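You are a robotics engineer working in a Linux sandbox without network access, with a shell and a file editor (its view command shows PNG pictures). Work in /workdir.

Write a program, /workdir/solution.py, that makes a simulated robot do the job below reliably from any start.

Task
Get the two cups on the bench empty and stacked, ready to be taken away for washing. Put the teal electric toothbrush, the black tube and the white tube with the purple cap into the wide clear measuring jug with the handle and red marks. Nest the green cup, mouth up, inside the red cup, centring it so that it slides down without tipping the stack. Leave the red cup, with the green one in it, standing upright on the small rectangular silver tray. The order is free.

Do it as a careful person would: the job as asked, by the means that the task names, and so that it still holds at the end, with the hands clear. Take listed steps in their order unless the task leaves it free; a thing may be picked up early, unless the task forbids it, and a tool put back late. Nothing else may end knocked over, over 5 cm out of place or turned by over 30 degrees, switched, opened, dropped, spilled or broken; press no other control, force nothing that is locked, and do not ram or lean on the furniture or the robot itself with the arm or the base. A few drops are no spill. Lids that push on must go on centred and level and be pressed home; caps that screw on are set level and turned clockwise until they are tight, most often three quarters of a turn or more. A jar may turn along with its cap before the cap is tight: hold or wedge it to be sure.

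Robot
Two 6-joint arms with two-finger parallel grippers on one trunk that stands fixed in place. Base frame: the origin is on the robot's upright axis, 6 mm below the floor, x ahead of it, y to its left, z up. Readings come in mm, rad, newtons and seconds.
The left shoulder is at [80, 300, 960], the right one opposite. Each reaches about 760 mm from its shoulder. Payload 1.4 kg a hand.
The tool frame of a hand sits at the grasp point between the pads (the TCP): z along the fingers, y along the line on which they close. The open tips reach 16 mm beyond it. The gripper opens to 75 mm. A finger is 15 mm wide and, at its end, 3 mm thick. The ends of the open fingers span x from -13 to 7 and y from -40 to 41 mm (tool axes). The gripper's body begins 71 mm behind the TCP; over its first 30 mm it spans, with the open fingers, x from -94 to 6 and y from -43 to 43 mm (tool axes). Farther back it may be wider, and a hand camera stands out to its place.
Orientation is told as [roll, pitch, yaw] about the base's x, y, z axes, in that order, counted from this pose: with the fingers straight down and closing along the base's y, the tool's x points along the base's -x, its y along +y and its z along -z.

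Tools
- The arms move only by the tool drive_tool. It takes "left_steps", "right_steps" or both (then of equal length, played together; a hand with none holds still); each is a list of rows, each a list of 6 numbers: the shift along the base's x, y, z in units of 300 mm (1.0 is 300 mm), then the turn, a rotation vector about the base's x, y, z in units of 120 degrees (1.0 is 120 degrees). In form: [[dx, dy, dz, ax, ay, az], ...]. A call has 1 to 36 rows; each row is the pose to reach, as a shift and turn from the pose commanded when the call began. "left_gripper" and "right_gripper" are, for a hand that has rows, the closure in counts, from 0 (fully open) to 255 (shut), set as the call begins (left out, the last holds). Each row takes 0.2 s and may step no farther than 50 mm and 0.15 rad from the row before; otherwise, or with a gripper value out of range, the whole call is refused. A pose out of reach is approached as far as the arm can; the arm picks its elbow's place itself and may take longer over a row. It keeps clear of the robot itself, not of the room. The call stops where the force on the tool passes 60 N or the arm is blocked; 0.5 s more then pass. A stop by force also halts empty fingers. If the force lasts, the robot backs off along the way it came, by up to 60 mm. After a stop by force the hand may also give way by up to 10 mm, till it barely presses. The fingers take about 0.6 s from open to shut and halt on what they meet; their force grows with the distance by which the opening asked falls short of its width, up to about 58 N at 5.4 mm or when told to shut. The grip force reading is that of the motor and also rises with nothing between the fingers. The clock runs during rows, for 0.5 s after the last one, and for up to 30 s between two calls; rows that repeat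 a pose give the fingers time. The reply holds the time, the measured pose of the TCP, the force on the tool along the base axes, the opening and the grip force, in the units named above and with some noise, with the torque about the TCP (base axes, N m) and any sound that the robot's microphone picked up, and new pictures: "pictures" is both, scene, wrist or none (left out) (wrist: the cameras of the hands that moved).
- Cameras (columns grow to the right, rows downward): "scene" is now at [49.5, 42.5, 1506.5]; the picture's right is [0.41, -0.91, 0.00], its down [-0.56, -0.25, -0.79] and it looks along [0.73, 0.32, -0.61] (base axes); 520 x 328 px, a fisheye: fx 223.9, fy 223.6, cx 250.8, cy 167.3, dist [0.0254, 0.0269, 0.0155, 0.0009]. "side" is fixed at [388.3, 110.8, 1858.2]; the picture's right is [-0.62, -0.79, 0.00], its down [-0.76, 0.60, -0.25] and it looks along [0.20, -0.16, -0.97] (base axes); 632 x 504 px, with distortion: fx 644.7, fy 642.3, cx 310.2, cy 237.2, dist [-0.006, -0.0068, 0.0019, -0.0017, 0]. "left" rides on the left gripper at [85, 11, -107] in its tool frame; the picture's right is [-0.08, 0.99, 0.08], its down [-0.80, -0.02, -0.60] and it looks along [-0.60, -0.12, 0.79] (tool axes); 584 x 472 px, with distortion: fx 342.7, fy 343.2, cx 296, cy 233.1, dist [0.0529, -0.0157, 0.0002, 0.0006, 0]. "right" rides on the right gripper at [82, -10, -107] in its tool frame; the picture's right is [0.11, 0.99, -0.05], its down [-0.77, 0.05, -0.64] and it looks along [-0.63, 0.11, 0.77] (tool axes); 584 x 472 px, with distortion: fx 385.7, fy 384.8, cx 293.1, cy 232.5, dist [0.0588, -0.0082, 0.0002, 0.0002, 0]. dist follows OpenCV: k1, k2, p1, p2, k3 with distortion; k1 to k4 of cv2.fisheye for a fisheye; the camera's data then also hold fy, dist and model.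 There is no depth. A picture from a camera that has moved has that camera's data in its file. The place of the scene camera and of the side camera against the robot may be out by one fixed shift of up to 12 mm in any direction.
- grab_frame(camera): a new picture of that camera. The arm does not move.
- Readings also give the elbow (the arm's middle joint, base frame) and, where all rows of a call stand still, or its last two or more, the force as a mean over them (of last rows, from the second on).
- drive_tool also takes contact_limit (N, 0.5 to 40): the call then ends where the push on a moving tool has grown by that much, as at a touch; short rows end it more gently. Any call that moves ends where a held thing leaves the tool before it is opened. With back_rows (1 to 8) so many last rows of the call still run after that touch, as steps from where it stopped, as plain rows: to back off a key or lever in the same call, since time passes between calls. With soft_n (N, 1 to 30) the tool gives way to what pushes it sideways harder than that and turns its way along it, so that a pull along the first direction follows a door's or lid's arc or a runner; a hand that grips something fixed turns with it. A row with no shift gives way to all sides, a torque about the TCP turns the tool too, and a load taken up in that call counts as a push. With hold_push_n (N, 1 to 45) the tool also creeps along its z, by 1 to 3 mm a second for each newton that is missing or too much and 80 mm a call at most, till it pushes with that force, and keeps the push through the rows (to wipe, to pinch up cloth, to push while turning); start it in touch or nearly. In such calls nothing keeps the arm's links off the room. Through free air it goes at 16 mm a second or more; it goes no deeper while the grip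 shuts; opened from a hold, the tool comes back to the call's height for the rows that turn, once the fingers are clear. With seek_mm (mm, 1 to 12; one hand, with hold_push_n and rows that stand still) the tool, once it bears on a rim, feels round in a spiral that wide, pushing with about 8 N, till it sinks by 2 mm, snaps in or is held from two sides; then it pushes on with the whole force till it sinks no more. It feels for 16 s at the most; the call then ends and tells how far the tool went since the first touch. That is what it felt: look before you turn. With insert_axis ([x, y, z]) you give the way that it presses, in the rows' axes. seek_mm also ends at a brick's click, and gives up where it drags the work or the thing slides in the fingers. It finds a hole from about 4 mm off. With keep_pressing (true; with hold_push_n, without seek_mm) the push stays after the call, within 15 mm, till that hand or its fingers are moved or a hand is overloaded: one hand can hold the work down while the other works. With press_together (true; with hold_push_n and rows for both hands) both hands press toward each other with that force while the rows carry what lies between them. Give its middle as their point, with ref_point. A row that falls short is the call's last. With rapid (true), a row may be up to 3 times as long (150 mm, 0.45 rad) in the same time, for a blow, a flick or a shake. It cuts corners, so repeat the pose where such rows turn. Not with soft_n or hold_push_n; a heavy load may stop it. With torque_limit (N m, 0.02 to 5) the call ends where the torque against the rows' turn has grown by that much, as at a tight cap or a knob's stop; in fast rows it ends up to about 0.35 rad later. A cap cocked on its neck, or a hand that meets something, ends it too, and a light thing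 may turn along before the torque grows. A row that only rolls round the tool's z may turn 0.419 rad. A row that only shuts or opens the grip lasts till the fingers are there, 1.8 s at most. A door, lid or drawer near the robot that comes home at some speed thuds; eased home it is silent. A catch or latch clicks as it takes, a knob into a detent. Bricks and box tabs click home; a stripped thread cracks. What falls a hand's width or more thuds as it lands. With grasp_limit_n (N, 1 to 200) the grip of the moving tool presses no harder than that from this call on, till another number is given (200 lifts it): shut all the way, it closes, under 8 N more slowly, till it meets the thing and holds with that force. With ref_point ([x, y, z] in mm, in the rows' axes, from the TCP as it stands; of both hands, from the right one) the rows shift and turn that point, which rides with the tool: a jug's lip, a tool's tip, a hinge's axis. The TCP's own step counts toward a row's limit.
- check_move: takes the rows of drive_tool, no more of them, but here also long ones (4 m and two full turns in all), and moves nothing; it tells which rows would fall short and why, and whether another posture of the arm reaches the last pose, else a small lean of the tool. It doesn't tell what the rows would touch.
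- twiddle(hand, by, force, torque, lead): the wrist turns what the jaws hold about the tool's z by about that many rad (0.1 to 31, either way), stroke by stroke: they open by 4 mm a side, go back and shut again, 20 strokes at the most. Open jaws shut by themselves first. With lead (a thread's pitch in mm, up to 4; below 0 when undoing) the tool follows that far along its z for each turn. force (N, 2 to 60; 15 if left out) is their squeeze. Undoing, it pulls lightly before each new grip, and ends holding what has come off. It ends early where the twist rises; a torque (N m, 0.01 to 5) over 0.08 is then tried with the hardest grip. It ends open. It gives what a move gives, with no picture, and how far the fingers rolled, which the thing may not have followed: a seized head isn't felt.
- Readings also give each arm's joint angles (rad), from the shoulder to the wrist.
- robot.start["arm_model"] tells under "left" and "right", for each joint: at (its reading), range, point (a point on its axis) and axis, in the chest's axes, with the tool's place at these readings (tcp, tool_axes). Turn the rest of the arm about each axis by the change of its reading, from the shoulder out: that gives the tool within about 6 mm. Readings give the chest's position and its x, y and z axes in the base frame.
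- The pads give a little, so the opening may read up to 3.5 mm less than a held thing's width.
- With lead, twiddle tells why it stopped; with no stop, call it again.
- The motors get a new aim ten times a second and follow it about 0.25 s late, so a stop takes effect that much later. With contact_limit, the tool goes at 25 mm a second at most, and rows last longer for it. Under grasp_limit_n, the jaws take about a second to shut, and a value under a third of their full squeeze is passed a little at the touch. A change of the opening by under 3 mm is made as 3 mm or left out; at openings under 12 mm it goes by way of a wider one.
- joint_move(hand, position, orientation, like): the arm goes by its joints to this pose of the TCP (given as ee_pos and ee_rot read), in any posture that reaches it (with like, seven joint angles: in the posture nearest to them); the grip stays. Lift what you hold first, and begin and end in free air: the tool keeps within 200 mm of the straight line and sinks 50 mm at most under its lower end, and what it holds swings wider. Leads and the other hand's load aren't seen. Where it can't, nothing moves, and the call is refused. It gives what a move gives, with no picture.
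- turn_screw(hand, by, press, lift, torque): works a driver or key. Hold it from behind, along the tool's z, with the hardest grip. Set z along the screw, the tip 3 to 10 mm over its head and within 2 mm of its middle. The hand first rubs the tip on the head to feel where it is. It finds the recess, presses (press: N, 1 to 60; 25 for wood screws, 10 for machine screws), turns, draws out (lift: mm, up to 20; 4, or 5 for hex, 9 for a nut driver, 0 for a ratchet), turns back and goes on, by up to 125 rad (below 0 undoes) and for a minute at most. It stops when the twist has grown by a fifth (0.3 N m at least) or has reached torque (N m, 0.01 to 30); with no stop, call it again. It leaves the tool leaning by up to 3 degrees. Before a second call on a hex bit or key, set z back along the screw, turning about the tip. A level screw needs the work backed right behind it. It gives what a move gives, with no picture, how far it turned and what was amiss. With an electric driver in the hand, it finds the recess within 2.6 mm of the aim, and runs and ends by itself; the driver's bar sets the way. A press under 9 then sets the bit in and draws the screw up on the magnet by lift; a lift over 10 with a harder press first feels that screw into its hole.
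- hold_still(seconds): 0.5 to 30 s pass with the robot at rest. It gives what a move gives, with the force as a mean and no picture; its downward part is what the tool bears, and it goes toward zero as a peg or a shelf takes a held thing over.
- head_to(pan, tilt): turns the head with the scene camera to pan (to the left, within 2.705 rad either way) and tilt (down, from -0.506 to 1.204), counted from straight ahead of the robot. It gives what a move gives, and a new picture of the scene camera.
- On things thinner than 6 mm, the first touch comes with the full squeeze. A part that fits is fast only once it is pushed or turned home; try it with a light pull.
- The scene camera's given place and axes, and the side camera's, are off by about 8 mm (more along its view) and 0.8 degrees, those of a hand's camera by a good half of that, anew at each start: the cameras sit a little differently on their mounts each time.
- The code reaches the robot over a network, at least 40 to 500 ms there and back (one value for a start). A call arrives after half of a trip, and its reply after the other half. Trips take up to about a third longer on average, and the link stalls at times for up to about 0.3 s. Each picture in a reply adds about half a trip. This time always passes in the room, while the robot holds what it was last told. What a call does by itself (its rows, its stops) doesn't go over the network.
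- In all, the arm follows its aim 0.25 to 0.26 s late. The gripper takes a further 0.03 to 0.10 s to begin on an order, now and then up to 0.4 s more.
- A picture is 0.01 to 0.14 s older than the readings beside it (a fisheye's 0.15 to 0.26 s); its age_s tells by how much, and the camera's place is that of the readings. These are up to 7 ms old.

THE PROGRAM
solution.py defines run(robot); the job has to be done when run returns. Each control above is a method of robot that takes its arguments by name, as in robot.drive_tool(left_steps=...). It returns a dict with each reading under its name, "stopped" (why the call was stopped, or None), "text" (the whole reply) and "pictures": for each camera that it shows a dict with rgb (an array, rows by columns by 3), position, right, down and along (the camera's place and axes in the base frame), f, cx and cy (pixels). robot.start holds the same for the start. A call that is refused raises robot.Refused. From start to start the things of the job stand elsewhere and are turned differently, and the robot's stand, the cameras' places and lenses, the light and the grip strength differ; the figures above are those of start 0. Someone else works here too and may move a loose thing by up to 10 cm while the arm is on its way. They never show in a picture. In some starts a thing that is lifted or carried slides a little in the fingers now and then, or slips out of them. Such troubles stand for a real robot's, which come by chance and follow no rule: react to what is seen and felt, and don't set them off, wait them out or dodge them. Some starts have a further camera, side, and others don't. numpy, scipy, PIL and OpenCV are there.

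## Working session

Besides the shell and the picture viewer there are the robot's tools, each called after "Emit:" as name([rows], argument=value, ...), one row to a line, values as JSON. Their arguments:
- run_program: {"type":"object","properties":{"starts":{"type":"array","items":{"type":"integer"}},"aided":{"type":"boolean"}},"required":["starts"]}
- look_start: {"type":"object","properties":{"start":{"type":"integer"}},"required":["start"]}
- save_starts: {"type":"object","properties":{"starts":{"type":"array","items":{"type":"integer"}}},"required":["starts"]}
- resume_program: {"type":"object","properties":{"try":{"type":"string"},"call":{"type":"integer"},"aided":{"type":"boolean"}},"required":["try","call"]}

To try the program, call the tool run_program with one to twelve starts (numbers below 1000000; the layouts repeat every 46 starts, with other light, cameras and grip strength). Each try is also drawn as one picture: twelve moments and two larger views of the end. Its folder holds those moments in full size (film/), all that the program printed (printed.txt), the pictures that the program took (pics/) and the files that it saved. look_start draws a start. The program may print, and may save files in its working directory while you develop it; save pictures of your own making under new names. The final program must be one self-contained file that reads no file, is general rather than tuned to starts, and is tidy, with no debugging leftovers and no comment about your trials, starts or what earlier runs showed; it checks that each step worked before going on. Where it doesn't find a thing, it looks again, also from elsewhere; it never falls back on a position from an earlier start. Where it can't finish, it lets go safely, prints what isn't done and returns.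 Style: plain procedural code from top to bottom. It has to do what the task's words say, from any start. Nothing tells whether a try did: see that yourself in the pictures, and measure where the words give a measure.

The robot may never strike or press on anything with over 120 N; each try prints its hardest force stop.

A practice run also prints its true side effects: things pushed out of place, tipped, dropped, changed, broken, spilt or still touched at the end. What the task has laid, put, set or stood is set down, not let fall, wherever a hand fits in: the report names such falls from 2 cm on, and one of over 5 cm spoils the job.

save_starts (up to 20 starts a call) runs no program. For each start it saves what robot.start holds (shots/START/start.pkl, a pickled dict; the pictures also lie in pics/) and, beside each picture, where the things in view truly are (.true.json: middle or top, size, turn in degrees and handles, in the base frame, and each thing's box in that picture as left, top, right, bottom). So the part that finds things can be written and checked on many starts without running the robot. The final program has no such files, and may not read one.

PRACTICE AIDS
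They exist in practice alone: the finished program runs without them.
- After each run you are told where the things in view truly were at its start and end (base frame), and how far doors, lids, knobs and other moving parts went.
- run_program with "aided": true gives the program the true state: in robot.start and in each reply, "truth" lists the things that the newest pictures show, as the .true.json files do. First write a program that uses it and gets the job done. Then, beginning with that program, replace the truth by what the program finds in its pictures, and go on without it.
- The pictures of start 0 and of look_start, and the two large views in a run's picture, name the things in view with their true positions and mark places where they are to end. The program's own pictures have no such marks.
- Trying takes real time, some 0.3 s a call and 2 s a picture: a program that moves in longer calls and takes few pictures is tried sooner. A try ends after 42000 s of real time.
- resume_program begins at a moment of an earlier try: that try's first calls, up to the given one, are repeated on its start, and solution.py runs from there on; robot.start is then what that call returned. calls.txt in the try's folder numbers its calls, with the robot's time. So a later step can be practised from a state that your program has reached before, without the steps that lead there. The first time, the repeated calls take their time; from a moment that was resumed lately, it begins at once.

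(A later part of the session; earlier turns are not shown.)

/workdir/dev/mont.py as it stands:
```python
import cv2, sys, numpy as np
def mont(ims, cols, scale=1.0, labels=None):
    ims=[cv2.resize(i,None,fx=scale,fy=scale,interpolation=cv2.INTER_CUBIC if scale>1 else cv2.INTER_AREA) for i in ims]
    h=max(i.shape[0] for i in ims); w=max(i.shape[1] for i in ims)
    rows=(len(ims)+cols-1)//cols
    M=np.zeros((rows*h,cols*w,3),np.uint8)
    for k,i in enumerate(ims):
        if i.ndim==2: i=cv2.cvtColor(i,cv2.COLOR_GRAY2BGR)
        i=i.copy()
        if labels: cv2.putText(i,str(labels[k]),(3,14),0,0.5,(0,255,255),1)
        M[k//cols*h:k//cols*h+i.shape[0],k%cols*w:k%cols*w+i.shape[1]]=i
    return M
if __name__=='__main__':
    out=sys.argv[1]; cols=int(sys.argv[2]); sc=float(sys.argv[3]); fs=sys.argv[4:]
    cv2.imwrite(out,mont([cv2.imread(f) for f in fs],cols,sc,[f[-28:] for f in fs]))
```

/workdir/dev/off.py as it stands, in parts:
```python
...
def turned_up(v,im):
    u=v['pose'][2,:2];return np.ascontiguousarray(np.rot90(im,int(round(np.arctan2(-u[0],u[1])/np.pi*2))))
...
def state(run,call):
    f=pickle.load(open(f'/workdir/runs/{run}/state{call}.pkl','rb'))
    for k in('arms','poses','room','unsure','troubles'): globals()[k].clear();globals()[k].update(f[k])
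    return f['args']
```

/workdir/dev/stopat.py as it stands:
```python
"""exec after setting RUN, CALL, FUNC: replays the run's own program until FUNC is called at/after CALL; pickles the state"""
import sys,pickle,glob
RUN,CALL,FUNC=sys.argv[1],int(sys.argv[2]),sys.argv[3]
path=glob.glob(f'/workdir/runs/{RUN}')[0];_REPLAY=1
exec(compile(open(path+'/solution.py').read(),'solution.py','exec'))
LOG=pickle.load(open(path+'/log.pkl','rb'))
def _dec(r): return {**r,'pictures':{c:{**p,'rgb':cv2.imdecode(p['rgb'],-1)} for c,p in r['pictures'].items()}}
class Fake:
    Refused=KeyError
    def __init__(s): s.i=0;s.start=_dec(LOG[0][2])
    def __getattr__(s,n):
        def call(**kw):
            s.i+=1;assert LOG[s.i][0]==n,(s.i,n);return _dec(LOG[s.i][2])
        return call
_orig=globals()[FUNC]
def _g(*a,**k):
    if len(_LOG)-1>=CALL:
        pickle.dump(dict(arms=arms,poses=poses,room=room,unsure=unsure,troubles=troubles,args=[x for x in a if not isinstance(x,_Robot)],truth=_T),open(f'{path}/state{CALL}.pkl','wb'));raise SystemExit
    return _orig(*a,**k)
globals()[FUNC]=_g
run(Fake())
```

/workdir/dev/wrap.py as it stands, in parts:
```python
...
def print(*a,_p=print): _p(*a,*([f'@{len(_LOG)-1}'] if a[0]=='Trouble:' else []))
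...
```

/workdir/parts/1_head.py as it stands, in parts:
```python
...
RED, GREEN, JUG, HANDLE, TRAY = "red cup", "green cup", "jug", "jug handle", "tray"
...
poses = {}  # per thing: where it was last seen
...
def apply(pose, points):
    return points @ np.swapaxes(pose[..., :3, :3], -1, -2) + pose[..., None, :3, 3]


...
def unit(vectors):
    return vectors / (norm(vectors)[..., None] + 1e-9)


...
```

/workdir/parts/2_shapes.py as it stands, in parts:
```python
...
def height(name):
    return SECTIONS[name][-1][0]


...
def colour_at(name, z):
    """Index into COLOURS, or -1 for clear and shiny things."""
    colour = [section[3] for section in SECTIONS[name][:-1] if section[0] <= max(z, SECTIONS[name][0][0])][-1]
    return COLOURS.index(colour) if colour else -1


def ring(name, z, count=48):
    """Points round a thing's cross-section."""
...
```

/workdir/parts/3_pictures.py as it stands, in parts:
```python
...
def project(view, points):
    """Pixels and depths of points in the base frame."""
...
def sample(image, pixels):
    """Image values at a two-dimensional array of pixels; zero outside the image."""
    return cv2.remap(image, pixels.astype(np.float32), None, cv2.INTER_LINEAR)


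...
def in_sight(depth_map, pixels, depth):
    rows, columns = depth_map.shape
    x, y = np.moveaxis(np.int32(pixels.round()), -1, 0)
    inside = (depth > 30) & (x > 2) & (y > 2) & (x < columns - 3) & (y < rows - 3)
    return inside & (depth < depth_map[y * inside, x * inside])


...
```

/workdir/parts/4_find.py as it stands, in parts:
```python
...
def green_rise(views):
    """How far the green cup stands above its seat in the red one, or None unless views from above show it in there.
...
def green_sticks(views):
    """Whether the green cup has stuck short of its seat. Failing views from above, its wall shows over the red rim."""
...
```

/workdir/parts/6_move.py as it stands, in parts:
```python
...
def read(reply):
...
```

```bash
cd /workdir; cat parts/2_shapes.py parts/5_plan.py
```

```text
# ---------------------------------------------------------------- shapes

def height(name):
    return SECTIONS[name][-1][0]


def half_axes(name, z):
    heights, lengths, widths, _ = zip(*SECTIONS[name])
    return np.interp(z, heights, lengths), np.interp(z, heights, widths)


def colour_at(name, z):
    """Index into COLOURS, or -1 for clear and shiny things."""
    colour = [section[3] for section in SECTIONS[name][:-1] if section[0] <= max(z, SECTIONS[name][0][0])][-1]
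    return COLOURS.index(colour) if colour else -1


def ring(name, z, count=48):
    """Points round a thing's cross-section."""
    length, width = half_axes(name, z)
    angle = np.arange(count) * 2 * np.pi / count
    x, y = np.cos(angle), np.sin(angle)
    squareness = (np.abs(x) ** 16 + np.abs(y) ** 16) ** (1 / 16) if name == TRAY else 1
    return np.c_[length * x / squareness, width * y / squareness, np.full(count, z)]


def lowest(name, pose):
    """The height of a thing's lowest point at this pose, or at each of several."""
    return apply(pose, np.concatenate([ring(name, section[0], 16) for section in SECTIONS[name]]))[..., 2].min(-1)


def build_edges(name):
    """The edges of a thing's mesh: middle, vector, normals of the two faces, colour, and whether it always shows."""
    heights = [section[0] for section in SECTIONS[name]]
    levels = np.unique(np.concatenate([np.linspace(a, b, 2 + int((b - a) / 6)) for a, b in zip(heights, heights[1:])]))
    rings = [ring(name, z) for z in levels]
    grid = np.array([rings[0] * [0, 0, 1]] + rings + [rings[-1] * [0, 0, 1]])
    ahead = np.roll(grid, -1, 1)
    faces = unit(np.cross(ahead[1:] - grid[:-1], grid[1:] - ahead[:-1]))
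    upright = (grid[1:-2], grid[2:-1], faces[1:-1], np.roll(faces, 1, 1)[1:-1])
    level = (grid[1:-1], ahead[1:-1], faces[:-1], faces[1:])
    start, end, face, other = (np.concatenate(pair).reshape(-1, 3) for pair in zip(upright, level))
    middle = (start + end) / 2
    return {"middle": middle, "vector": end - start, "face": face, "other": other,
            "colour": np.array([colour_at(name, z) for z in middle[:, 2]]),
            "always": middle[:, 2] == {JUG: heights[0], TRAY: heights[-1]}.get(name, -1)}


EDGES = {name: build_edges(name) for name in SECTIONS}


def outline(name, pose, eye):
    """A thing's outline as seen from the eye: points, outward normals, tangents and colours."""
    edges = EDGES[name]
    sight = edges["middle"] - (eye - pose[:3, 3]) @ pose[:3, :3]
    shown = edges["always"] | ((sight * edges["face"]).sum(1) * (sight * edges["other"]).sum(1) < 0)
    normals = unit(np.cross(sight[shown], edges["vector"][shown]))
    normals *= np.sign((normals * (edges["face"] + edges["other"])[shown]).sum(1))[:, None]
    return (apply(pose, edges["middle"][shown]), normals @ pose[:3, :3].T,
            edges["vector"][shown] @ pose[:3, :3].T, edges["colour"][shown])


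def box(xs, ys, zs):
    return np.array(list(itertools.product(xs, ys, zs)), float)


def hand_pieces(gap):
    """Convex pieces in the tool frame: the fingers, the plate, the motors, the camera's stalk and the camera."""
    fingers = [np.array([(x, side * (gap / 2 + y), z) for x, z, thick in piece for y in (0, thick)])
               for piece in FINGER for side in (1, -1)]
    return fingers + [box((-94, 6), (-44, 44), (-85, -66)), box((-85, -17), (-31, 31), (-195, -85)),
                      box((-17, 70), (-10, 10), (-124, -112)), box((60, 91), (-22, 22), (-131, -101))]


def arm_pieces(hand, joints, gap):
    """Convex pieces of the whole arm in the base frame."""
    points, tool = chain(hand, true_joints(hand, joints))
    ball = 45 * unit(box((-1, 0, 1), (-1, 0, 1), (-1, 0, 1)))
    return [apply(tool, piece) for piece in hand_pieces(gap)] + [np.r_[a + ball, b + ball]
                                                                 for a, b in zip(points, points[1:])]


def gap_to(name, pose, points):
    """Distance from points to a thing's material, below zero within it."""
    x, y, z = np.moveaxis((points - pose[:3, 3]) @ pose[:3, :3], -1, 0)
    length, width = half_axes(name, z)
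    if name == TRAY:
        side = np.maximum(np.abs(x) - length, np.abs(y) - width)
    elif name == HANDLE:
        side, z = np.maximum(np.abs(x + 18) - 24, np.abs(y) - 12), z - 15
    else:
        side = np.hypot(np.maximum(np.abs(x) - (length - width), 0), y) - width
    ends = np.maximum(z - height(name), -z)
    gap = np.where((side > 0) & (ends > 0), np.hypot(side, ends), np.maximum(side, ends))
    if name in FLOOR:
        gap = np.maximum(gap, np.minimum(-side - WALL[name], z - FLOOR[name]))
    return gap


# ---------------------------------------------------------------- planning

def skin(corners, spacing):
    """Points all over a piece that has eight corners."""
    grid = corners.reshape(2, 2, 2, 3)
    for axis in range(3):
        low, high = np.moveaxis(grid, axis, 0)
        grid = np.linspace(low, high, 1 + max(round(norm(high - low).max() / spacing), 1), axis=axis)
    outside = np.ones(grid.shape[:3], bool)
    outside[1:-1, 1:-1, 1:-1] = False
    return grid[outside]


def hand_balls(gap):
    """The hand as small balls: their centres in the tool frame, and their radii."""
    skins = [skin(piece, spacing) for piece, spacing in zip(hand_pieces(gap), [4, 4, 9, 9] + [16] * 6)]
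    return np.concatenate(skins), np.repeat([0, 0, 2, 2] + [8] * 6, [len(points) for points in skins])


def arm_balls(hand, joints):
    """Centres of the large balls that cover an arm from the hand up."""
    points, tool = chain(hand, true_joints(hand, joints))
    on_hand = np.array([[-10, 0, -20], [-60, 0, -70], [60, 0, -110], [0, 0, -80], [-48, 0, -130]])
    links = [np.linspace(points[..., k + 1, :], points[..., k, :], count, False, axis=-2)
             for k, count in ((2, 2), (1, 5), (0, 4))]
    return np.concatenate([apply(tool, on_hand)] + links, -2)


def clearance(points, radii, names):
    """The least gap between a set of balls and the bench or the named things; it may be one of many sets."""
    gaps = np.minimum(points[..., 2] - room["bench"], radii + FAR)
    for name in names:
        offsets = points - on_axis(poses[name], height(name) / 2)
        near = np.einsum("...i,...i", offsets, offsets) < (90 + FAR + radii) ** 2
        gaps[near] = np.minimum(gaps[near], gap_to(name, poses[name], points[near]))
    return (gaps - radii).min(-1)


def others(name):
    return [other for other in poses if other != name]


def arm_clearance(hand, joints, other_joints):
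    """For each posture of an arm, its least gap with its load to the things and to the other arm's postures."""
    arm = arms[hand]
    points, radii = hand_balls(arm["gap"])
    if arm["held"]:
        load = np.concatenate([ring(arm["held"], z, 16) for z in np.linspace(0, height(arm["held"]), 12)])
        points, radii = np.r_[points, apply(np.linalg.inv(arm["hold"]), load)], np.r_[radii, np.zeros(len(load))]
    balls = arm_balls(hand, joints)
    other_balls = arm_balls(OTHER[hand], other_joints).reshape(-1, 3)
    return np.min([clearance(apply(tool_at(hand, joints), points), radii, others(arm["held"])),
                   clearance(balls[:, 5:], ARM_RADIUS, others(arm["held"])),
                   KDTree(other_balls).query(balls)[0].min(1) - 2 * ARM_RADIUS - ARMS_APART,
                   norm(balls[..., :2]).min(1) - ARM_RADIUS - TRUNK_RADIUS], 0)


def joint_line(start, end, step):
    return np.linspace(start, end, 2 + int(norm((end - start) * JOINT_LEVER) / step))


def waypoints(hand, goal):
    """The present posture, the goal and detours between them; and the cost of going from each to each.

    With a load, a way costs more the farther the load could fall.
    """
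    arm = arms[hand]
    line = forward(hand, np.linspace(arm["joints"], goal, 9))
    lines = [shift(up * UP) @ line[::2] for up in (0, 40, 90, 150, 220)]
    if arm["held"]:
        levels = lowest(arm["held"], line @ np.linalg.inv(arm["hold"]))[:, None]
        lines += [shift((level - levels) * UP) @ line for level in levels[[0, -1]]]
    line = np.concatenate(lines)
    inward = unit(([60, 300 * HANDS[hand], 0] - line[:, :3, 3]) * [1, 1, 0])
    detours = inverse(hand, np.array([shift(back * inward) @ line for back in (-40, 0, 50, 110, 190)]))
    detours = detours[joint_room(detours) > 0.04]
    twins = np.triu(norm((detours[:, None] - detours) * JOINT_LEVER) < 25, 1).any(0)
    nodes = np.r_[[arm["joints"], goal], detours[~twins]]
    lengths = norm((nodes[:, None] - nodes) * JOINT_LEVER)
    if arm["held"]:
        loads = tool_at(hand, nodes) @ np.linalg.inv(arm["hold"])
        falls = lowest(arm["held"], loads) - room["bench"] * (loads[:, 0, 3] > room["front"])
        risks = ramp(falls, 35, 90) + 3 * ramp(falls, 90, 600)
        lengths *= 1 + 3 * (risks[:, None] + risks)
    return nodes, 60 + lengths


def route(hand, goal):
    """Postures through which the arm gets to the goal with room to spare, or None.

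    Only the legs of the best way so far are checked. Unchecked ones count for more each time, so that the search ends.
    """
    nodes, costs = waypoints(hand, goal)
    other_joints = arms[OTHER[hand]]["joints"]
    gaps = arm_clearance(hand, nodes, other_joints)
    least = min(gaps[0] - 2, 0)
    blocked = 1 + np.flatnonzero(gaps[1:] < 0)
    costs[blocked] = costs[:, blocked] = np.inf
    checked = np.zeros(costs.shape, bool)
    for doubt in 1.004 ** np.arange(2000):
        totals, following = dijkstra(np.where(checked, costs, doubt * costs), indices=1, return_predecessors=True)
        if np.isinf(totals[0]):
            break
        path = [0]
        while path[-1] != 1:
            path.append(following[path[-1]])
        legs = [leg for leg in zip(path, path[1:]) if not checked[leg]]
        if not legs:
            return nodes[path[1:]]
        for i, j in legs:
            gaps = arm_clearance(hand, joint_line(nodes[i], nodes[j], 15)[1:], other_joints)
            risk = (400 * ramp(gaps, 35, 0) ** 3 + 60000 * ramp(gaps, 20, 0) ** 3).sum()
            costs[i, j] = costs[j, i] = costs[i, j] + risk if gaps.min() >= (least if i == 0 else 0) else np.inf
            checked[i, j] = checked[j, i] = True
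    return None


def viewpoints(hand, name, pose, other_joints, eyes):
    """Postures, one after another, from which an arm sees a thing at this pose well, and not as these eyes do."""
    points = on_axis(pose, np.array([0.15, 0.5, 1]) * height(name))
    point = points[1]
    heading, pitch, roll, reach = np.array(list(itertools.product(
        range(-120, 121, 10), range(35, 80, 10), range(0, 360, 30), (290, 340, 400, 470, 550, 640, 740)))).T
    cameras = shift(point) @ pointing(heading, pitch, roll) @ shift(-reach[:, None] * UP) @ turn("x", -PAST_FINGERS)
    joints = joints_for(hand, cameras @ np.linalg.inv(arms[hand]["mount"]), 1)
    balls = arm_balls(hand, joints)[:, :7]
    usable = (joint_room(joints) > 0.08) & (balls[..., 2].min(1) > room["bench"] + 170)
    usable &= (np.abs(balls[..., 1]).max(1) < 520) & (balls[..., 0].min(1) > 180) & (reach > 2 * height(name) - 50)
    joints, places = joints[usable], cameras[usable, :3, 3]
    sight = np.linspace(points[:, None], places, 20, axis=2)
    past_arm = KDTree(arm_balls(OTHER[hand], other_joints[-1])[1:]).query(sight)[0].min(2) - ARM_RADIUS
    past_things = clearance(sight[:, :, 1:], 0, set(poses) - {name, container_at(name, pose), *CLEAR})
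    costs = 100 * ramp(arm_clearance(hand, joints, other_joints), 35, 0)
    costs += 1.5 * (ramp(past_things, 20, 0) + ramp(past_arm, 20, -10)).mean(0)

    def knowledge(eye):
        ray = unit(eye - point)
        return (np.eye(3) - ray[..., None] * ray[..., None, :]) / (300 ** 2 + norm(eye - point)[..., None, None] ** 2)

    known = sum((knowledge(eye) for eye in eyes), np.eye(3) / 2000 ** 2)
    for _ in range(min(len(joints), 6)):
        doubt = np.trace(np.linalg.inv(known + knowledge(places)), axis1=1, axis2=2)
        best = np.argmin(costs + np.log(doubt) + 0.05 * norm(joints - arms[hand]["joints"]))
        yield joints[best]
        known += knowledge(places[best])
        costs += ramp(norm(unit(places - point) - unit(places[best] - point)), 0.6, 0.1)


def holds(name):
    """Ways to hold a thing: the tool's pose in its frame, the width between the fingers, and a cost."""
    found = []
    for pitch in range(30, 76 if name in CUPS else 101, 5):
        sine, cosine = np.sin(np.radians(pitch)), np.cos(np.radians(pitch))
        if name in CUPS:
            # The inner finger spans a chord of the rim; the outer one meets the wall at the chord's middle.
            radius = half_axes(name, height(name))[0]
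            taper = (radius - SECTIONS[name][1][1]) / height(name)
            depth = min(PINCH_DEPTH[name], 40 * cosine / sine)
            chord = 10 * cosine + depth * sine / cosine
            width = WALL[name] + chord ** 2 / (8 * radius)
            ahead, z = chord / 2 - 16 * sine - 6 * cosine, height(name) - depth + 4 * sine + 16 * cosine
            found += [(shift([ahead, side * (radius - width / 2), z]) @ turn("x", -side * taper) @ pointing(0, pitch),
                       width, (max(pitch - 50, 0) / 12) ** 2) for side in (1, -1)]
        else:
            for z, heading, cost in GRIPS[name]:
                if name == BRUSH and (BRUSH_HEAD - z) * (sine - cosine) < 22:
                    cost += 5  # the fingers would touch its head
                tips = z - 16 * max(cosine, 0) - 4 * sine
                width = 2 * (half_axes(name, z)[0] if heading else half_axes(name, tips)[1])
                found.append((shift(z * UP) @ pointing(heading, pitch) @ shift(BITE[name] * UP), width, cost))
    return found


def spins(name):
    """Turns about its axis that leave a thing (nearly) alike, each with a cost."""
    if name in TUBES:
        angles = np.array([0, -8, 8, -16, 16, -26, 26])
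        return turn("z", np.radians(np.r_[angles, angles + 180])), np.tile(angles / 10, 2) ** 2
    return turn("z", np.radians(np.arange(0, 360, 8))), np.zeros(45)


def opening(width, spare):
    return min(width + spare, FULL_GAP)


def standoff(name, tool, share=1.0):
    """The tool's pose back along its straight approach to a thing; it comes down well over a cup's near rim."""
    return shift(20 * share * (name in CUPS) * UP) @ tool @ shift(-60 * share * UP)


def container_at(name, pose):
    """The cup, jug or tray in which the lower end of a thing with this pose is, or None."""
    low = on_axis(pose, [0 if pose[2, 2] > 0 else height(name)])
    for other in CONTAINERS[CONTAINERS.index(name) + 1 if name in CONTAINERS else 0:]:
        if other in poses:
            x, y, z = apply(np.linalg.inv(poses[other]), low)[0]
            length, width = half_axes(other, height(other))
            within = max(abs(x) / length, abs(y) / width) if other == TRAY else np.hypot(x, y) / width
            if within < 1 and -15 < z < height(other):
                return other
    return None


def lifted(hand, name, pose):
    """A thing's pose, or each of several like ones, raised clear of what it stands in or on."""
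    first = pose.reshape(-1, 4, 4)[0]
    container = container_at(name, first)
    level = poses[container][2, 3] + height(container) + OVER_RIM[name] if container else room["bench"] + 30
    place = shift(pose[..., :3, 3])
    raised = shift(pose[..., :3, 3] * [1, 1, 0] + (level + first[2, 3] - lowest(name, first)) * UP)
    if name == WHITE and container == JUG:
        # The hand must be steep to reach into the jug, but flatter to reach above it: so the tube goes in aslant.
        outward = turn("z", np.arctan2(first[1, 3] - 300 * HANDS[hand], first[0, 3]))
        raised = raised @ outward @ turn("y", -0.3) @ outward.T
    return raised @ np.linalg.inv(place) @ pose


def tightness(gaps):
    return np.where(gaps > 0.5, 12 / np.maximum(gaps, 0.5), np.inf)


def own_tightness(name, hold, width):
    """How narrowly the open hand passes the thing itself on its way to this hold, or to each of several."""
    points, radii = hand_balls(opening(width, GRASP_SPARE))
    ways = np.array([standoff(name, hold, share) for share in (0, 0.3, 0.6, 1)])
    return tightness((gap_to(name, np.eye(4), apply(ways, points)) - radii).min((0, -1)))


def access_costs(name, hand, hold, gap, places, thinning):
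    """How awkward it is to hold a thing at each of these poses, with the ways back and up; infinite if it can't be."""
    tools = places @ hold
    ways = np.array([tools, standoff(name, tools), lifted(hand, name, places) @ hold])
    spare = joint_room(joints_for(hand, ways, 1)).min(0)
    usable = spare > 0.015
    costs = np.where(usable, 0.15 / np.maximum(spare, 0.015) + 10 * ramp(spare, 0.08, 0), np.inf)
    points, radii = (values[::thinning] for values in hand_balls(gap))
    ways = np.array([tools, (2 * tools + ways[1]) / 3, ways[1], (2 * tools + ways[2]) / 3])
    costs[usable] += tightness(clearance(apply(ways[:, usable], points), radii, others(name)).min(0))
    return costs


def best_access(name, hand, hold, gap, places, costs):
    """The least cost of holding a thing at any of these poses, with that pose's own cost, and its number."""
    bounds = costs + access_costs(name, hand, hold, gap, places, 11)
    best = (np.inf, 0)
    for some in np.array_split(np.argsort(bounds), 1 + len(bounds) // 12):
        if bounds[some[0]] < best[0] - 0.3:
            best = min(best, *zip(costs[some] + access_costs(name, hand, hold, gap, places[some], 1), some))
    return best


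def spots_in_jug(name):
    """Spots on the jug's floor for a thing, each with the least gap there once all that is to come is in too."""
    to_come = [name] + [other for other in CONTENTS if other != name and not is_done(other)]
    angles = np.radians(np.arange(0, 360, 12))
    spots = np.concatenate([shift(poses[JUG][:3, 3]) @ turn("z", angles) @ shift([0, reach, FLOOR[JUG]])
                            for reach in (16, 20, 24)])
    feet = spots[:, :3, 3]
    levels = np.arange(30, 220, 8)
    margins = 3 * (levels > 115)  # the edges up there stop a thing, while the slopes below only guide it
    free = clearance(feet[:, None] + levels[:, None] * UP, margins, set(poses) - set(to_come))
    choices = list(zip(np.ix_(*[range(len(feet))] * len(to_come)), [SECTIONS[other][1][1] for other in to_come]))
    gaps = [free[spot] - radius for spot, radius in choices]
    gaps += [norm(feet[a] - feet[b]) - r - s for (a, r), (b, s) in itertools.combinations(choices, 2)]
    return spots, np.min(np.broadcast_arrays(*gaps), 0).reshape(len(feet), -1).max(1)


def goals(name):
    """Poses at which a thing may be let go so that it ends where it belongs, each with a cost."""
    if name == RED:
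        along = np.arange(-24, 25, 8)
        spots, costs = poses[TRAY] @ shift(box(along, [0], [FLOOR[TRAY]])), (along / 22) ** 2
    elif name == GREEN:
        spots, costs = poses[RED] @ shift([FLOOR[RED] * UP]), np.zeros(1)
    else:
        spots, gaps = spots_in_jug(name)
        roomy = gaps > gaps.max() - 4
        spots, costs = spots[roomy], gaps.max() - gaps[roomy]
    falls = np.array(FALLS.get(name, [0]))[:, None, None]
    turns, turn_costs = spins(name)
    targets = shift(falls[..., None] * UP) @ spots[:, None] @ turns
    return targets.reshape(-1, 4, 4), ((falls / 9) ** 3 + costs[:, None] + 0.2 * turn_costs).ravel()


def is_done(name):
    seat = SEATS[name]
    if name not in poses or container_at(name, poses[name]) != seat:
        return False
    rise = poses[name][2, 3] - poses[seat][2, 3] - FLOOR[seat]
    return name in CONTENTS or tilt(poses[name]) < 6 and rise < SEATED[name]


def best_pick(name, hand, hold, width):
    """The cost of taking a thing with this hold, and the spin about its axis at which that goes best."""
    turns, costs = spins(name)
    costs = costs * max(width / 15, 1) + own_tightness(name, turns @ hold if name in TUBES else hold, width)
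    cost, best = best_access(name, hand, hold, opening(width, GRASP_SPARE), poses[name] @ turns, costs)
    return cost, turns[best]


def best_place(name, hand, hold, width, targets, costs):
    """The cost of setting down a thing so held, and the target at which that goes best."""
    cost, best = best_access(name, hand, hold, opening(width, RELEASE_SPARE), targets, costs)
    return cost, targets[best]


def free_spots(name):
    """Spots on the bench, amid the things but well away from each, that are near to both arms."""
    spots = box(np.arange(*SEARCH_AREA[:2], 25), np.arange(*SEARCH_AREA[2:], 25), [room["bench"]])
    rims = spots[:, None] + ring(name, 0, 8)
    usable = (Delaunay(room["feet"]).find_simplex(rims[..., :2]) >= 0).all(1)
    for other in others(name):
        column = spots[:, None] + np.arange(5, 200, 15)[:, None] * UP
        usable &= gap_to(other, poses[other], column).min(1) > half_axes(name, 0)[0] + 25
    spots = spots[usable]
    return spots[np.argsort(np.hypot(spots[:, 0] - 60, np.abs(spots[:, 1]) + 300))[:24]]


def stops_at(name, spots):
    """Poses in which a thing may be stood at these spots, each with a cost."""
    turns, costs = spins(name)
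    return (spots[:, None] @ turns).reshape(-1, 4, 4), np.tile(costs, len(spots))


def plan_move(name):
    """The best way to bring a thing to its place, or else to a stop from which it can be brought there."""
    targets = goals(name)
    options = [(hand, hold, width) for hand in HANDS for hold, width, _ in holds(name)]
    hold_costs = np.array([cost for _ in HANDS for _, _, cost in holds(name)])
    picks = np.array([best_pick(name, *option)[0] for option in options])
    places = np.array([best_place(name, *option, *targets)[0] for option in options])
    totals, stop = hold_costs + picks + places, None
    stops = (shift(free_spots(name)[:, None]) @ standing(name, 0)[::2]).reshape(-1, 4, 4)
    stops = stops[distance(stops, poses[name]) > 15]
    if len(stops) and totals.min() > picks.min() + places.min() + STOP_COST:
        turns, turn_costs = spins(name)
        onward = places + [own_tightness(name, hold, width) for _, hold, width in options]
        for thinning in (11, 1):  # roughly for all stops, then exactly for the better ones
            spun = stops[:, None] @ turns[turn_costs == 0]
            there = np.array([access_costs(name, hand, hold, opening(width, GRASP_SPARE), spun, thinning).min(1)
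                              for hand, hold, width in options]) + hold_costs[:, None]
            detours = picks[:, None] + there + STOP_COST + (there + onward[:, None]).min(0)
            stops = stops[np.argsort(detours.min(0))[:1 + len(stops) // 3]]
        if detours.min() < totals.min():
            totals, stop = detours.min(1), stops_at(name, stops[:1])
    hand, hold, width = options[totals.argmin()]
    return {"cost": totals.min(), "hand": hand, "hold": best_pick(name, hand, hold, width)[1] @ hold, "width": width,
            "stop": stop}
```

```bash
cd /workdir; grep -n "^def " parts/3_pictures.py parts/4_find.py; sed -n '/^def green_rise/,$p' parts/4_find.py; cat dev/off.py
```

```text
parts/3_pictures.py:3:def make_view(hand, picture):
parts/3_pictures.py:15:def camera_mount(view):
parts/3_pictures.py:21:def camera_pose(view):
parts/3_pictures.py:26:def project(view, points):
parts/3_pictures.py:37:def sample(image, pixels):
parts/3_pictures.py:42:def draw_depth(view, depth_map, pieces):
parts/3_pictures.py:53:def cover(view, name):
parts/3_pictures.py:61:def in_sight(depth_map, pixels, depth):
parts/3_pictures.py:68:def ramp(value, low, high):
parts/3_pictures.py:72:def white_balance(views):
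parts/3_pictures.py:80:def develop(view):
parts/3_pictures.py:102:def situate(view):
parts/3_pictures.py:111:def doubled(direction):
parts/3_pictures.py:117:def find_camera_offset(views):
parts/3_pictures.py:131:def match_features(views):
parts/3_pictures.py:157:def calibrate(views):
parts/4_find.py:3:def measure_outline(name, pose, view, depth_map, reach, swell=0.0):
parts/4_find.py:34:def fit(name, start, views, freedom, reach=6.0):
parts/4_find.py:63:def resting_freedom(name, slide, lean=0.0, rise=1.5):
parts/4_find.py:68:def held_freedom(pose, tool):
parts/4_find.py:74:def slice_evidence(views, depth_maps, grid):
parts/4_find.py:89:def probes(name, attitude):
parts/4_find.py:107:def level_grid(area, z, border=0):
parts/4_find.py:113:def probe_scores(name, views, attitudes, area):
parts/4_find.py:130:def wall_scores(views, feet):
parts/4_find.py:144:def search(name, views, attitudes, area, count=4):
parts/4_find.py:159:def standing(name, z):
parts/4_find.py:165:def leaning(z):
parts/4_find.py:171:def lying(name):
parts/4_find.py:177:def best_fit(name, starts, views, freedom):
parts/4_find.py:181:def green_rise(views):
parts/4_find.py:199:def green_sticks(views):
parts/4_find.py:213:def find_handle(views):
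def green_rise(views):
    """How far the green cup stands above its seat in the red one, or None unless views from above show it in there.

    Along upright lines through the cups' far walls, the green begins within the red cup's mouth and ends at its rim.
    """
    rises = np.arange(-9, 70)
    rim = apply(poses[RED], ring(GREEN, height(GREEN), 36) + FLOOR[RED] * UP)
    found = []
    for view in views:
        sight = unit(rim.mean(0) - view["pose"][:3, 3])
        pixels, depth = project(view, rim[np.argsort(rim @ sight)[-7:], None] + rises[:, None] * UP)
        seen = in_sight(view["depth"], pixels, depth)[:, rises < 25].all(1) & (sight[2] < -0.2)
        for green in sample(view["colours"], pixels)[seen, :, colour_at(GREEN, 0)] > 100:
            end = np.cumsum(green - 0.8 * np.maximum.accumulate(green)).argmax()
            found.append(rises[end] if green[rises < 0].any() else np.inf)
    return max(np.median(found), 0) if found and np.isfinite(np.median(found)) else None


def green_sticks(views):
    """Whether the green cup has stuck short of its seat. Failing views from above, its wall shows over the red rim."""
    rise = green_rise(views)
    if rise is not None:
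        return rise >= SEATED[GREEN]
    wall = apply(poses[RED], np.array([ring(GREEN, height(RED) + above, 36) for above in (3, 7)]))
    found = []
    for view in views:
        pixels, depth = project(view, wall[:, np.argsort(unit(wall[0] - view["pose"][:3, 3])[:, 2])[-9:]])
        green = sample(view["colours"], pixels)[..., colour_at(GREEN, 0)] > 100
        found += list(green.all(0)[in_sight(view["depth"], pixels, depth).all(0)])
    return sum(found) > 0.6 * len(found)


def find_handle(views):
    """The pose of the jug's handle: where, round the jug, its outline matches best."""
    depth_maps = [cover(view, HANDLE) for view in views]

    def score(pose):
        found = [measure_outline(HANDLE, pose, view, depth_map, 0) for view, depth_map in zip(views, depth_maps)]
        return sum(one[5] for one in found if one) / (200 + sum(one[4] for one in found if one))

    return max(poses[JUG] @ turn("z", np.radians(np.arange(0, 360, 1.5))) @ shift([HANDLE_REACH, 0, 0]), key=score)


import sys,glob,time,pickle,os
sys.path.insert(0,'/workdir/dev')
from mont import mont
exec(compile(''.join(open(f).read() for f in sorted(glob.glob('/workdir/parts/*.py'))),'sol','exec'))
np.set_printoptions(precision=1,suppress=True,linewidth=180)
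TN={BRUSH:'electric toothbrush',BLACK:'face wash tube',WHITE:'hair gel tube',GREEN:'rinse mug',RED:'red cup',JUG:'measuring jug',TRAY:'jewellery tray'}
RUNS=['runs/006_start0']+[f'runs/005_start{s}' for s in(1,2,3,4,5,7,13,17,24,29,34)]
def true_poses(T):
    P={}
    for n,k in TN.items():
        t=T[k];P[n]=shift([*t['centre'][:2],t['foot_top_z'][0]])@turn('z',np.radians(t['yaw']))
    P[JUG]=P[JUG]@shift([-14,0,0]);P[HANDLE]=P[JUG]@shift([HANDLE_REACH,0,0]);return P
def rd(r):
    for h in HANDS:
        p=shift(r[h+'_ee_pos']);p[:3,:3]=Rotation.from_euler('xyz',r[h+'_ee_rot']).as_matrix()@np.diag([-1,1,-1])
        q=r[h+'_joint angles'];s=HANDS[h];u=np.array([-s*q[0],q[1],q[3],q[4],-s*(q[5]-np.pi/2),-s*q[6]]) if os.environ.get('JQ') else inverse(h,p)
        a=arms.setdefault(h,dict(joints=u,way=np.zeros(6),errors=np.zeros(15),camera_offset=np.zeros(3)))
        a.update(way=np.where(abs(u-a['joints'])>.006,np.sign(u-a['joints']),a['way']),joints=u,gap=r[h+'_finger_gap'])
def survey_views(path,dev=True):
    L=pickle.load(open(path+'/log.pkl','rb'));arms.clear();poses.clear();V=[]
    for t,r in L:
        if 'left_ee_pos' in r: rd(r)
        if t[0]=='survey': V+=[make_view(h,c) for h,c in r['pictures'].items()]
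    f=path+'/cal2.pkl'
    if not os.path.exists(f): calibrate(V);pickle.dump({h:arms[h]['errors'] for h in HANDS},open(f,'wb'))
    for h,e in pickle.load(open(f,'rb')).items(): arms[h]['errors']=e;arms[h]['gains']=white_balance([v for v in V if v['hand']==h])
    for v in V: v['pose']=camera_pose(v)
    return [develop(v) for v in V] if dev else V,true_poses({t['name']:t for _,r in L for t in r.get('truth',[])})
def draw(v,P,s=2,crop=None,size=150):
    im=cv2.resize(v['rgb'][...,::-1],None,fx=s,fy=s,interpolation=cv2.INTER_CUBIC)
    for n,p in P.items():
        px,d=project(v,outline(n,p,v['pose'][:3,3])[0]);ok=in_sight(cover(v,n),px,d)
        for q,o in zip(px,ok):
            if abs(q).max()<2000: cv2.circle(im,np.int32(((q+.5)*s-.5)*16),12,(255,255,0) if o else (255,0,255),-1,cv2.LINE_AA,4)
    if crop is not None:
        c=project(v,crop)[0]*s;up=project(v,crop+[0,0,5])[0]*s-c;k=size/200*v['lens'][0,0]*s/project(v,crop)[1]*200/300
        M=cv2.getRotationMatrix2D(tuple(c),np.degrees(np.arctan2(up[0],-up[1])),1/k);M[:,2]+=150-c;M*=1.5
        return cv2.warpAffine(im,M,(450,450),flags=cv2.INTER_CUBIC)
    return im[::-1,::-1].copy()
def dense_views(st):
    path=f'runs/004_start{st}';L=pickle.load(open(path+'/log.pkl','rb'));arms.clear();poses.clear();V=[]
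    for t,r in L[2:]:
        if 'left_ee_pos' in r: rd(r)
        V+=[make_view(h,c) for h,c in r.get('pictures',{}).items() if h in HANDS]
    f=path+'/cal2.pkl'
    if not os.path.exists(f): calibrate(V[::3]);pickle.dump({h:arms[h]['errors'] for h in HANDS},open(f,'wb'))
    for h,e in pickle.load(open(f,'rb')).items(): arms[h]['errors']=e;arms[h]['gains']=white_balance([v for v in V if v['hand']==h])
    for v in V: v['pose']=camera_pose(v)
    return [develop(v) for v in V],true_poses({t['name']:t for _,r in L for t in r.get('truth',[])})
def load_fits(run):
    path=glob.glob(f'/workdir/runs/{run}')[0]
    if not os.path.exists(path+'/fits.pkl'): os.system(f'python3 /workdir/dev/replay.py {run}')
    F=pickle.load(open(path+'/fits.pkl','rb'))
    L=pickle.load(open(path+'/log.pkl','rb'))
    for f in F: f['path']=path;f['log']=L
    return F
def enter(f):
    arms.update(f['arms']);poses.clear();poses.update(f['poses']);room.update(f['room'])
    return [situate(develop({**v,'rgb':cv2.imdecode(f['log'][v['call']][2]['pictures'][v['hand']]['rgb'],-1)})) for v in f['views']]
def middle(n): return on_axis(poses[n],height(n)/2)
def turned_up(v,im):
    u=v['pose'][2,:2];return np.ascontiguousarray(np.rot90(im,int(round(np.arctan2(-u[0],u[1])/np.pi*2))))
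def cached(run):
    f=pickle.load(open(f'/workdir/cache/{run}.pkl','rb'));arms.update(f['arms']);poses.clear();poses.update(f['poses']);room.update(f['room'])
    return [situate(develop(v)) for v in f['views']],true_poses({t['name']:t for t in f['truth'].values()})
CACHED=sorted(os.path.basename(p)[:-4] for p in glob.glob('/workdir/cache/0*.pkl'))
def state(run,call):
    f=pickle.load(open(f'/workdir/runs/{run}/state{call}.pkl','rb'))
    for k in('arms','poses','room','unsure','troubles'): globals()[k].clear();globals()[k].update(f[k])
    return f['args']
```

```bash
cd /workdir; sed -n 53,110p parts/3_pictures.py; cat parts/6_move.py; time python3 dev/stopat.py 047_start122 391 green_sticks | tail -3
```

```text
def cover(view, name):
    """Depth map of all that may hide the named thing: the arms and the other opaque things."""
    pieces = [apply(pose, np.r_[ring(other, low[0], 16), ring(other, high[0], 16)])
              for other, pose in poses.items() if other != name and other not in CLEAR
              for low, high in zip(SECTIONS[other], SECTIONS[other][1:])]
    return draw_depth(view, view["depth"], pieces)


def in_sight(depth_map, pixels, depth):
    rows, columns = depth_map.shape
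    x, y = np.moveaxis(np.int32(pixels.round()), -1, 0)
    inside = (depth > 30) & (x > 2) & (y > 2) & (x < columns - 3) & (y < rows - 3)
    return inside & (depth < depth_map[y * inside, x * inside])


def ramp(value, low, high):
    return np.clip((value - low) / (high - low), 0, 1)


def white_balance(views):
    """Channel gains that make the brightest unclipped parts of these pictures grey."""
    pixels = np.concatenate([view["rgb"][::4, ::4].reshape(-1, 3) for view in views])
    pixels = pixels[pixels.max(1) < 250]
    white = pixels[pixels.min(1) >= np.percentile(pixels.min(1), 98)].mean(0)
    return np.float32(white.mean() / white)


def develop(view):
    """Add to a view its colour maps and its edge map."""
    image = cv2.GaussianBlur(np.float32(view["rgb"]), (0, 0), 0.7) * arms[view["hand"]]["gains"]
    hue, saturation, value = cv2.split(cv2.cvtColor(image / 255, cv2.COLOR_RGB2HSV))

    def near(middle, width):
        return ramp(np.abs((hue - middle + 180) % 360 - 180), width + 5, width - 5)

    vivid = ramp(saturation, 0.15, 0.28) * ramp(saturation * value, 0.03, 0.07)
    view["colours"] = np.uint8(255 * np.stack([
        near(357, 17) * ramp(saturation, 0.5, 0.7) * vivid, near(105, 50) * vivid, near(187, 32) * vivid,
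        ramp(value, 0.42, 0.26) * ramp(saturation * value, 0.18, 0.1),
        ramp(saturation, 0.3, 0.15) * ramp(value, 0.4, 0.55), near(300, 42) * vivid], -1))

    # Edge strength against its surroundings, with the edge's direction as a doubled angle.
    dx, dy = (cv2.Scharr(image, -1, *order, scale=1 / 32) for order in ((1, 0), (0, 1)))
    xx, xy, yy = (cv2.GaussianBlur((a * b).mean(2), (0, 0), 0.7) for a, b in ((dx, dx), (dx, dy), (dy, dy)))
    scale = cv2.dilate(xx + yy, np.ones((5, 5))) + 2 + 2 * np.percentile(xx + yy, 30)
    view["edges"] = np.stack([(xx - yy) / scale, 2 * xy / scale], -1).astype(np.float32)
    return view


def situate(view):
    """Add to a view its camera's true pose and the depth map of the arms."""
    hand = view["hand"]
    view["pose"] = camera_pose(view)
    pieces = arm_pieces(hand, *view["arms"][hand])[:7] + arm_pieces(OTHER[hand], *view["arms"][OTHER[hand]])
    view["depth"] = draw_depth(view, np.full(view["rgb"].shape[:2], 1e4, np.float32), pieces)
    return view


# ---------------------------------------------------------------- moving

def read(reply):
    for hand, arm in arms.items():
        told = shift(reply[f"{hand}_ee_pos"])
        told[:3, :3] = Rotation.from_euler("xyz", reply[f"{hand}_ee_rot"]).as_matrix() * [-1, 1, -1]
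        arm.update(joints=inverse(hand, told), gap=reply[f"{hand}_finger_gap"])
        if arm["held"]:
            poses[arm["held"]] = tool_now(hand) @ np.linalg.inv(arm["hold"])


def unload(hand):
    """Note that a hand's thing has left it, and now rests on what was below it."""
    name = arms[hand]["held"]
    arms[hand].update(held=None, lead=LEAD)
    poses[name][2, 3] = room["bench"]
    seat = container_at(name, poses[name])
    if seat:
        poses[name][2, 3] = poses[seat][2, 3] + FLOOR[seat]


def drive(robot, hand, path, **options):
    """Send an arm through these joint readings, one to a row, and check that it got through with its load."""
    arm = arms[hand]
    for first in range(0, len(path), 36):
        rows, began = [], arm["aim"]
        for joints in path[first:first + 36]:
            for state in ("way", "push"):
                arm[state] = np.clip(arm[state] + (joints - arm["goal"]) / 0.003, -1, 1)
            lead = ((1 - arm["push"]) * arm["lead"][0] + (1 + arm["push"]) * arm["lead"][1]) / 2
            arm["goal"], arm["aim"] = joints, forward(hand, joints + lead)
            step = step_between(began, arm["aim"])
            rows.append(np.r_[step[3:] / 300, np.degrees(step[:3]) / 120].tolist())
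        try:
            reply = robot.drive_tool(**{f"{hand}_steps": rows}, **options)
        except robot.Refused as refusal:
            arm.update(goal=arm["joints"], aim=began)
            raise Trouble(f"the {hand} arm: {refusal}") from refusal
        gaps = {holder: arms[holder]["gap"] for holder in HANDS}
        read(reply)
        stopped = reply["stopped"] or ("out of reach" if "out of reach" in reply["text"] else "")
        if stopped:
            arm.update(goal=arm["joints"], aim=forward(hand, arm["joints"]))
        for holder, gap in gaps.items():
            name = arms[holder]["held"]
            if name and arms[holder]["gap"] < max(EMPTY_GAP, (gap - 5) * ("left the tool" in stopped)):
                unload(holder)
                unsure.add(name)
                raise Trouble(f"the {name} slipped out of the fingers")
        if "left the tool" in stopped:  # but the fingers tell otherwise, so the rest of the way is still to go
            drive(robot, hand, path[1 + norm((path - arm["joints"]) * JOINT_LEVER).argmin():])
            return
        if stopped:
            raise Trouble(f"the {hand} arm: {stopped}")


def eased(start, end, speed):
    """Shares of the way between two postures, one to a row, with a soft start and end; speed is in mm a row."""
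    count = 3 + int(1.6 * norm((end - start) * JOINT_LEVER) / speed)
    return (1 - np.cos(np.linspace(0, np.pi, count)[1:, None])) / 2


def swing(robot, hand, postures):
    """Go by the joints through these postures, which lie in free air."""
    arm = arms[hand]
    corners = [arm["goal"], *postures]
    speed = 24 if arm["held"] else 27
    path = [start + (end - start) * eased(start, end, speed) for start, end in zip(corners, corners[1:])]
    drive(robot, hand, [*np.concatenate(path), corners[-1], corners[-1]])
    miss = step_between(forward(hand, arm["goal"]), forward(hand, arm["joints"]))
    if norm(miss[3:]) > 9 and not arm["held"]:  # a stop has left the robot's command elsewhere than reckoned
        arm["aim"] = nudged(arm["aim"], 0.8 * miss)
        drive(robot, hand, [arm["goal"]] * 3)


def travel(robot, hand, goal):
    """Go to a posture round whatever is in the way."""
    postures = route(hand, goal)
    if postures is None:
        raise Trouble(f"the {hand} arm finds no free way")
    swing(robot, hand, postures)


def settle(robot, hand, tolerance=1.2):
    """Correct the command until the soft joints have got to their goal. Tells whether they are free to get there."""
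    arm = arms[hand]
    point, lead = np.linalg.inv(arm["hold"]) if arm["held"] else np.eye(4), arm["lead"]
    for tries in range(8):
        wanted, reached = forward(hand, arm["goal"]), forward(hand, arm["joints"])
        off, sags = distance(wanted @ point, reached @ point), reached[2, 3] < wanted[2, 3] - 3
        if off < tolerance + 0.2 * tries or off > (50 if sags else 20) or tries == 7:
            break
        miss = np.clip(arm["goal"] - arm["joints"], -0.01 * (1 + sags), 0.01 * (1 + sags))
        arm["lead"] = arm["lead"] + 0.6 * miss * [ramp(-arm["push"], -2, 1), ramp(arm["push"], -2, 1)]
        arm["push"] = np.where(np.abs(miss) * JOINT_LEVER > 0.7, np.sign(miss), arm["push"] / 2)
        drive(robot, hand, [arm["goal"]] * 3)
    if off > 7 and not sags:
        arm["lead"] = 0.7 * lead + 0.3 * LEAD
    return off <= 7


def straight_path(hand, tool, speed=14):
    start = tool_at(hand, arms[hand]["goal"])
    shares = eased(arms[hand]["goal"], joints_for(hand, tool), speed)
    return joints_for(hand, np.array([nudged(start, step) for step in shares * step_between(start, tool)]))


def glide(robot, hand, tool, speed=14):
    """Take the tool to this pose along a straight line."""
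    path = straight_path(hand, tool, speed)
    if joint_room(path).min() < -0.02:
        raise Trouble(f"the {hand} arm can't reach")
    drive(robot, hand, [*path, path[-1], path[-1]])


def set_fingers(robot, hand, gap, force=200):
    counts = round(255 * (1 - gap / FULL_GAP))
    drive(robot, hand, [arms[hand]["goal"]] * 11, grasp_limit_n=force, **{f"{hand}_gripper": counts})


def back_out(robot, hand):
    """Loosen a hand's fingers, and take it out of the tight place where it worked."""
    arm = arms[hand]
    set_fingers(robot, hand, opening(arm["gap"] + arm["give"], RELEASE_SPARE))
    arm["give"] = 0
    tool = tool_now(hand)
    paths = [straight_path(hand, shift(up * UP) @ tool @ shift(-back * UP))
             for back, up in ((60, 0), (55, 20), (40, 40), (20, 55), (0, 60), (30, 0))]
    paths = [path for path in paths if joint_room(path[2:]).min() > -0.02]
    if paths:
        gaps = [arm_clearance(hand, path, arms[OTHER[hand]]["joints"]) for path in paths]
        drive(robot, hand, paths[np.argmin([np.exp(-gap / 5).mean() for gap in gaps])])


def open_wide(robot, hand):
    points, radii = hand_balls(FULL_GAP)
    if clearance(apply(tool_now(hand), points), radii, poses) < 6:
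        travel(robot, hand, posture(hand, HOME))
    set_fingers(robot, hand, FULL_GAP)


real	1m30.828s
user	1m51.207s
sys	0m1.705s
```

```bash
cd /workdir; cat > /tmp/g.py <<'E'
exec(open('/workdir/dev/off.py').read())
views,=state('047_start122',391)
print(green_rise(views),green_sticks(views))
wall = apply(poses[RED], np.array([ring(GREEN, height(RED) + above, 36) for above in (3, 7)]))
ims=[]
for view in views:
    sight = unit(wall[0].mean(0) - view["pose"][:3, 3]);print(view['hand'],sight, view['pose'][:3,3], wall[0].mean(0))
    pixels, depth = project(view, wall[:, np.argsort(unit(wall[0] - view["pose"][:3, 3])[:, 2])[-9:]])
    print(sample(view["colours"], pixels)[..., colour_at(GREEN, 0)], in_sight(view["depth"], pixels, depth))
    im=cv2.resize(view['rgb'][...,::-1],None,fx=2,fy=2)
    for p in pixels.reshape(-1,2): cv2.circle(im,np.int32(p*2+.5),1,(255,255,0),-1)
    ims.append(turned_up(view,im))
print([i.shape for i in ims])
cv2.imwrite('/tmp/a.png',ims[0]);cv2.imwrite('/tmp/b.png',ims[1])
E
python3 /tmp/g.py
```

```text
None False
left [ 0.9 -0.3  0.3] [586.2 146.9 883.4] [708. 102. 919.]
[[  0   0   0   0   0   0   0   0   0]
 [182 255 255 255 255 255 255 255 255]] [[ True  True  True  True False  True  True  True  True]
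 [ True  True  True  True False  True False  True  True]]
right [ 0.6  0.5 -0.6] [ 360.9 -188.1 1256.3] [708. 102. 919.]
[[  0 255   0 255   0   0   0   0   0]
 [  0 255   0 255   0   0   0   0   0]] [[False  True False False False False False False False]
 [False  True False  True False False False False False]]
[(944, 1168, 3), (1168, 944, 3)]
```

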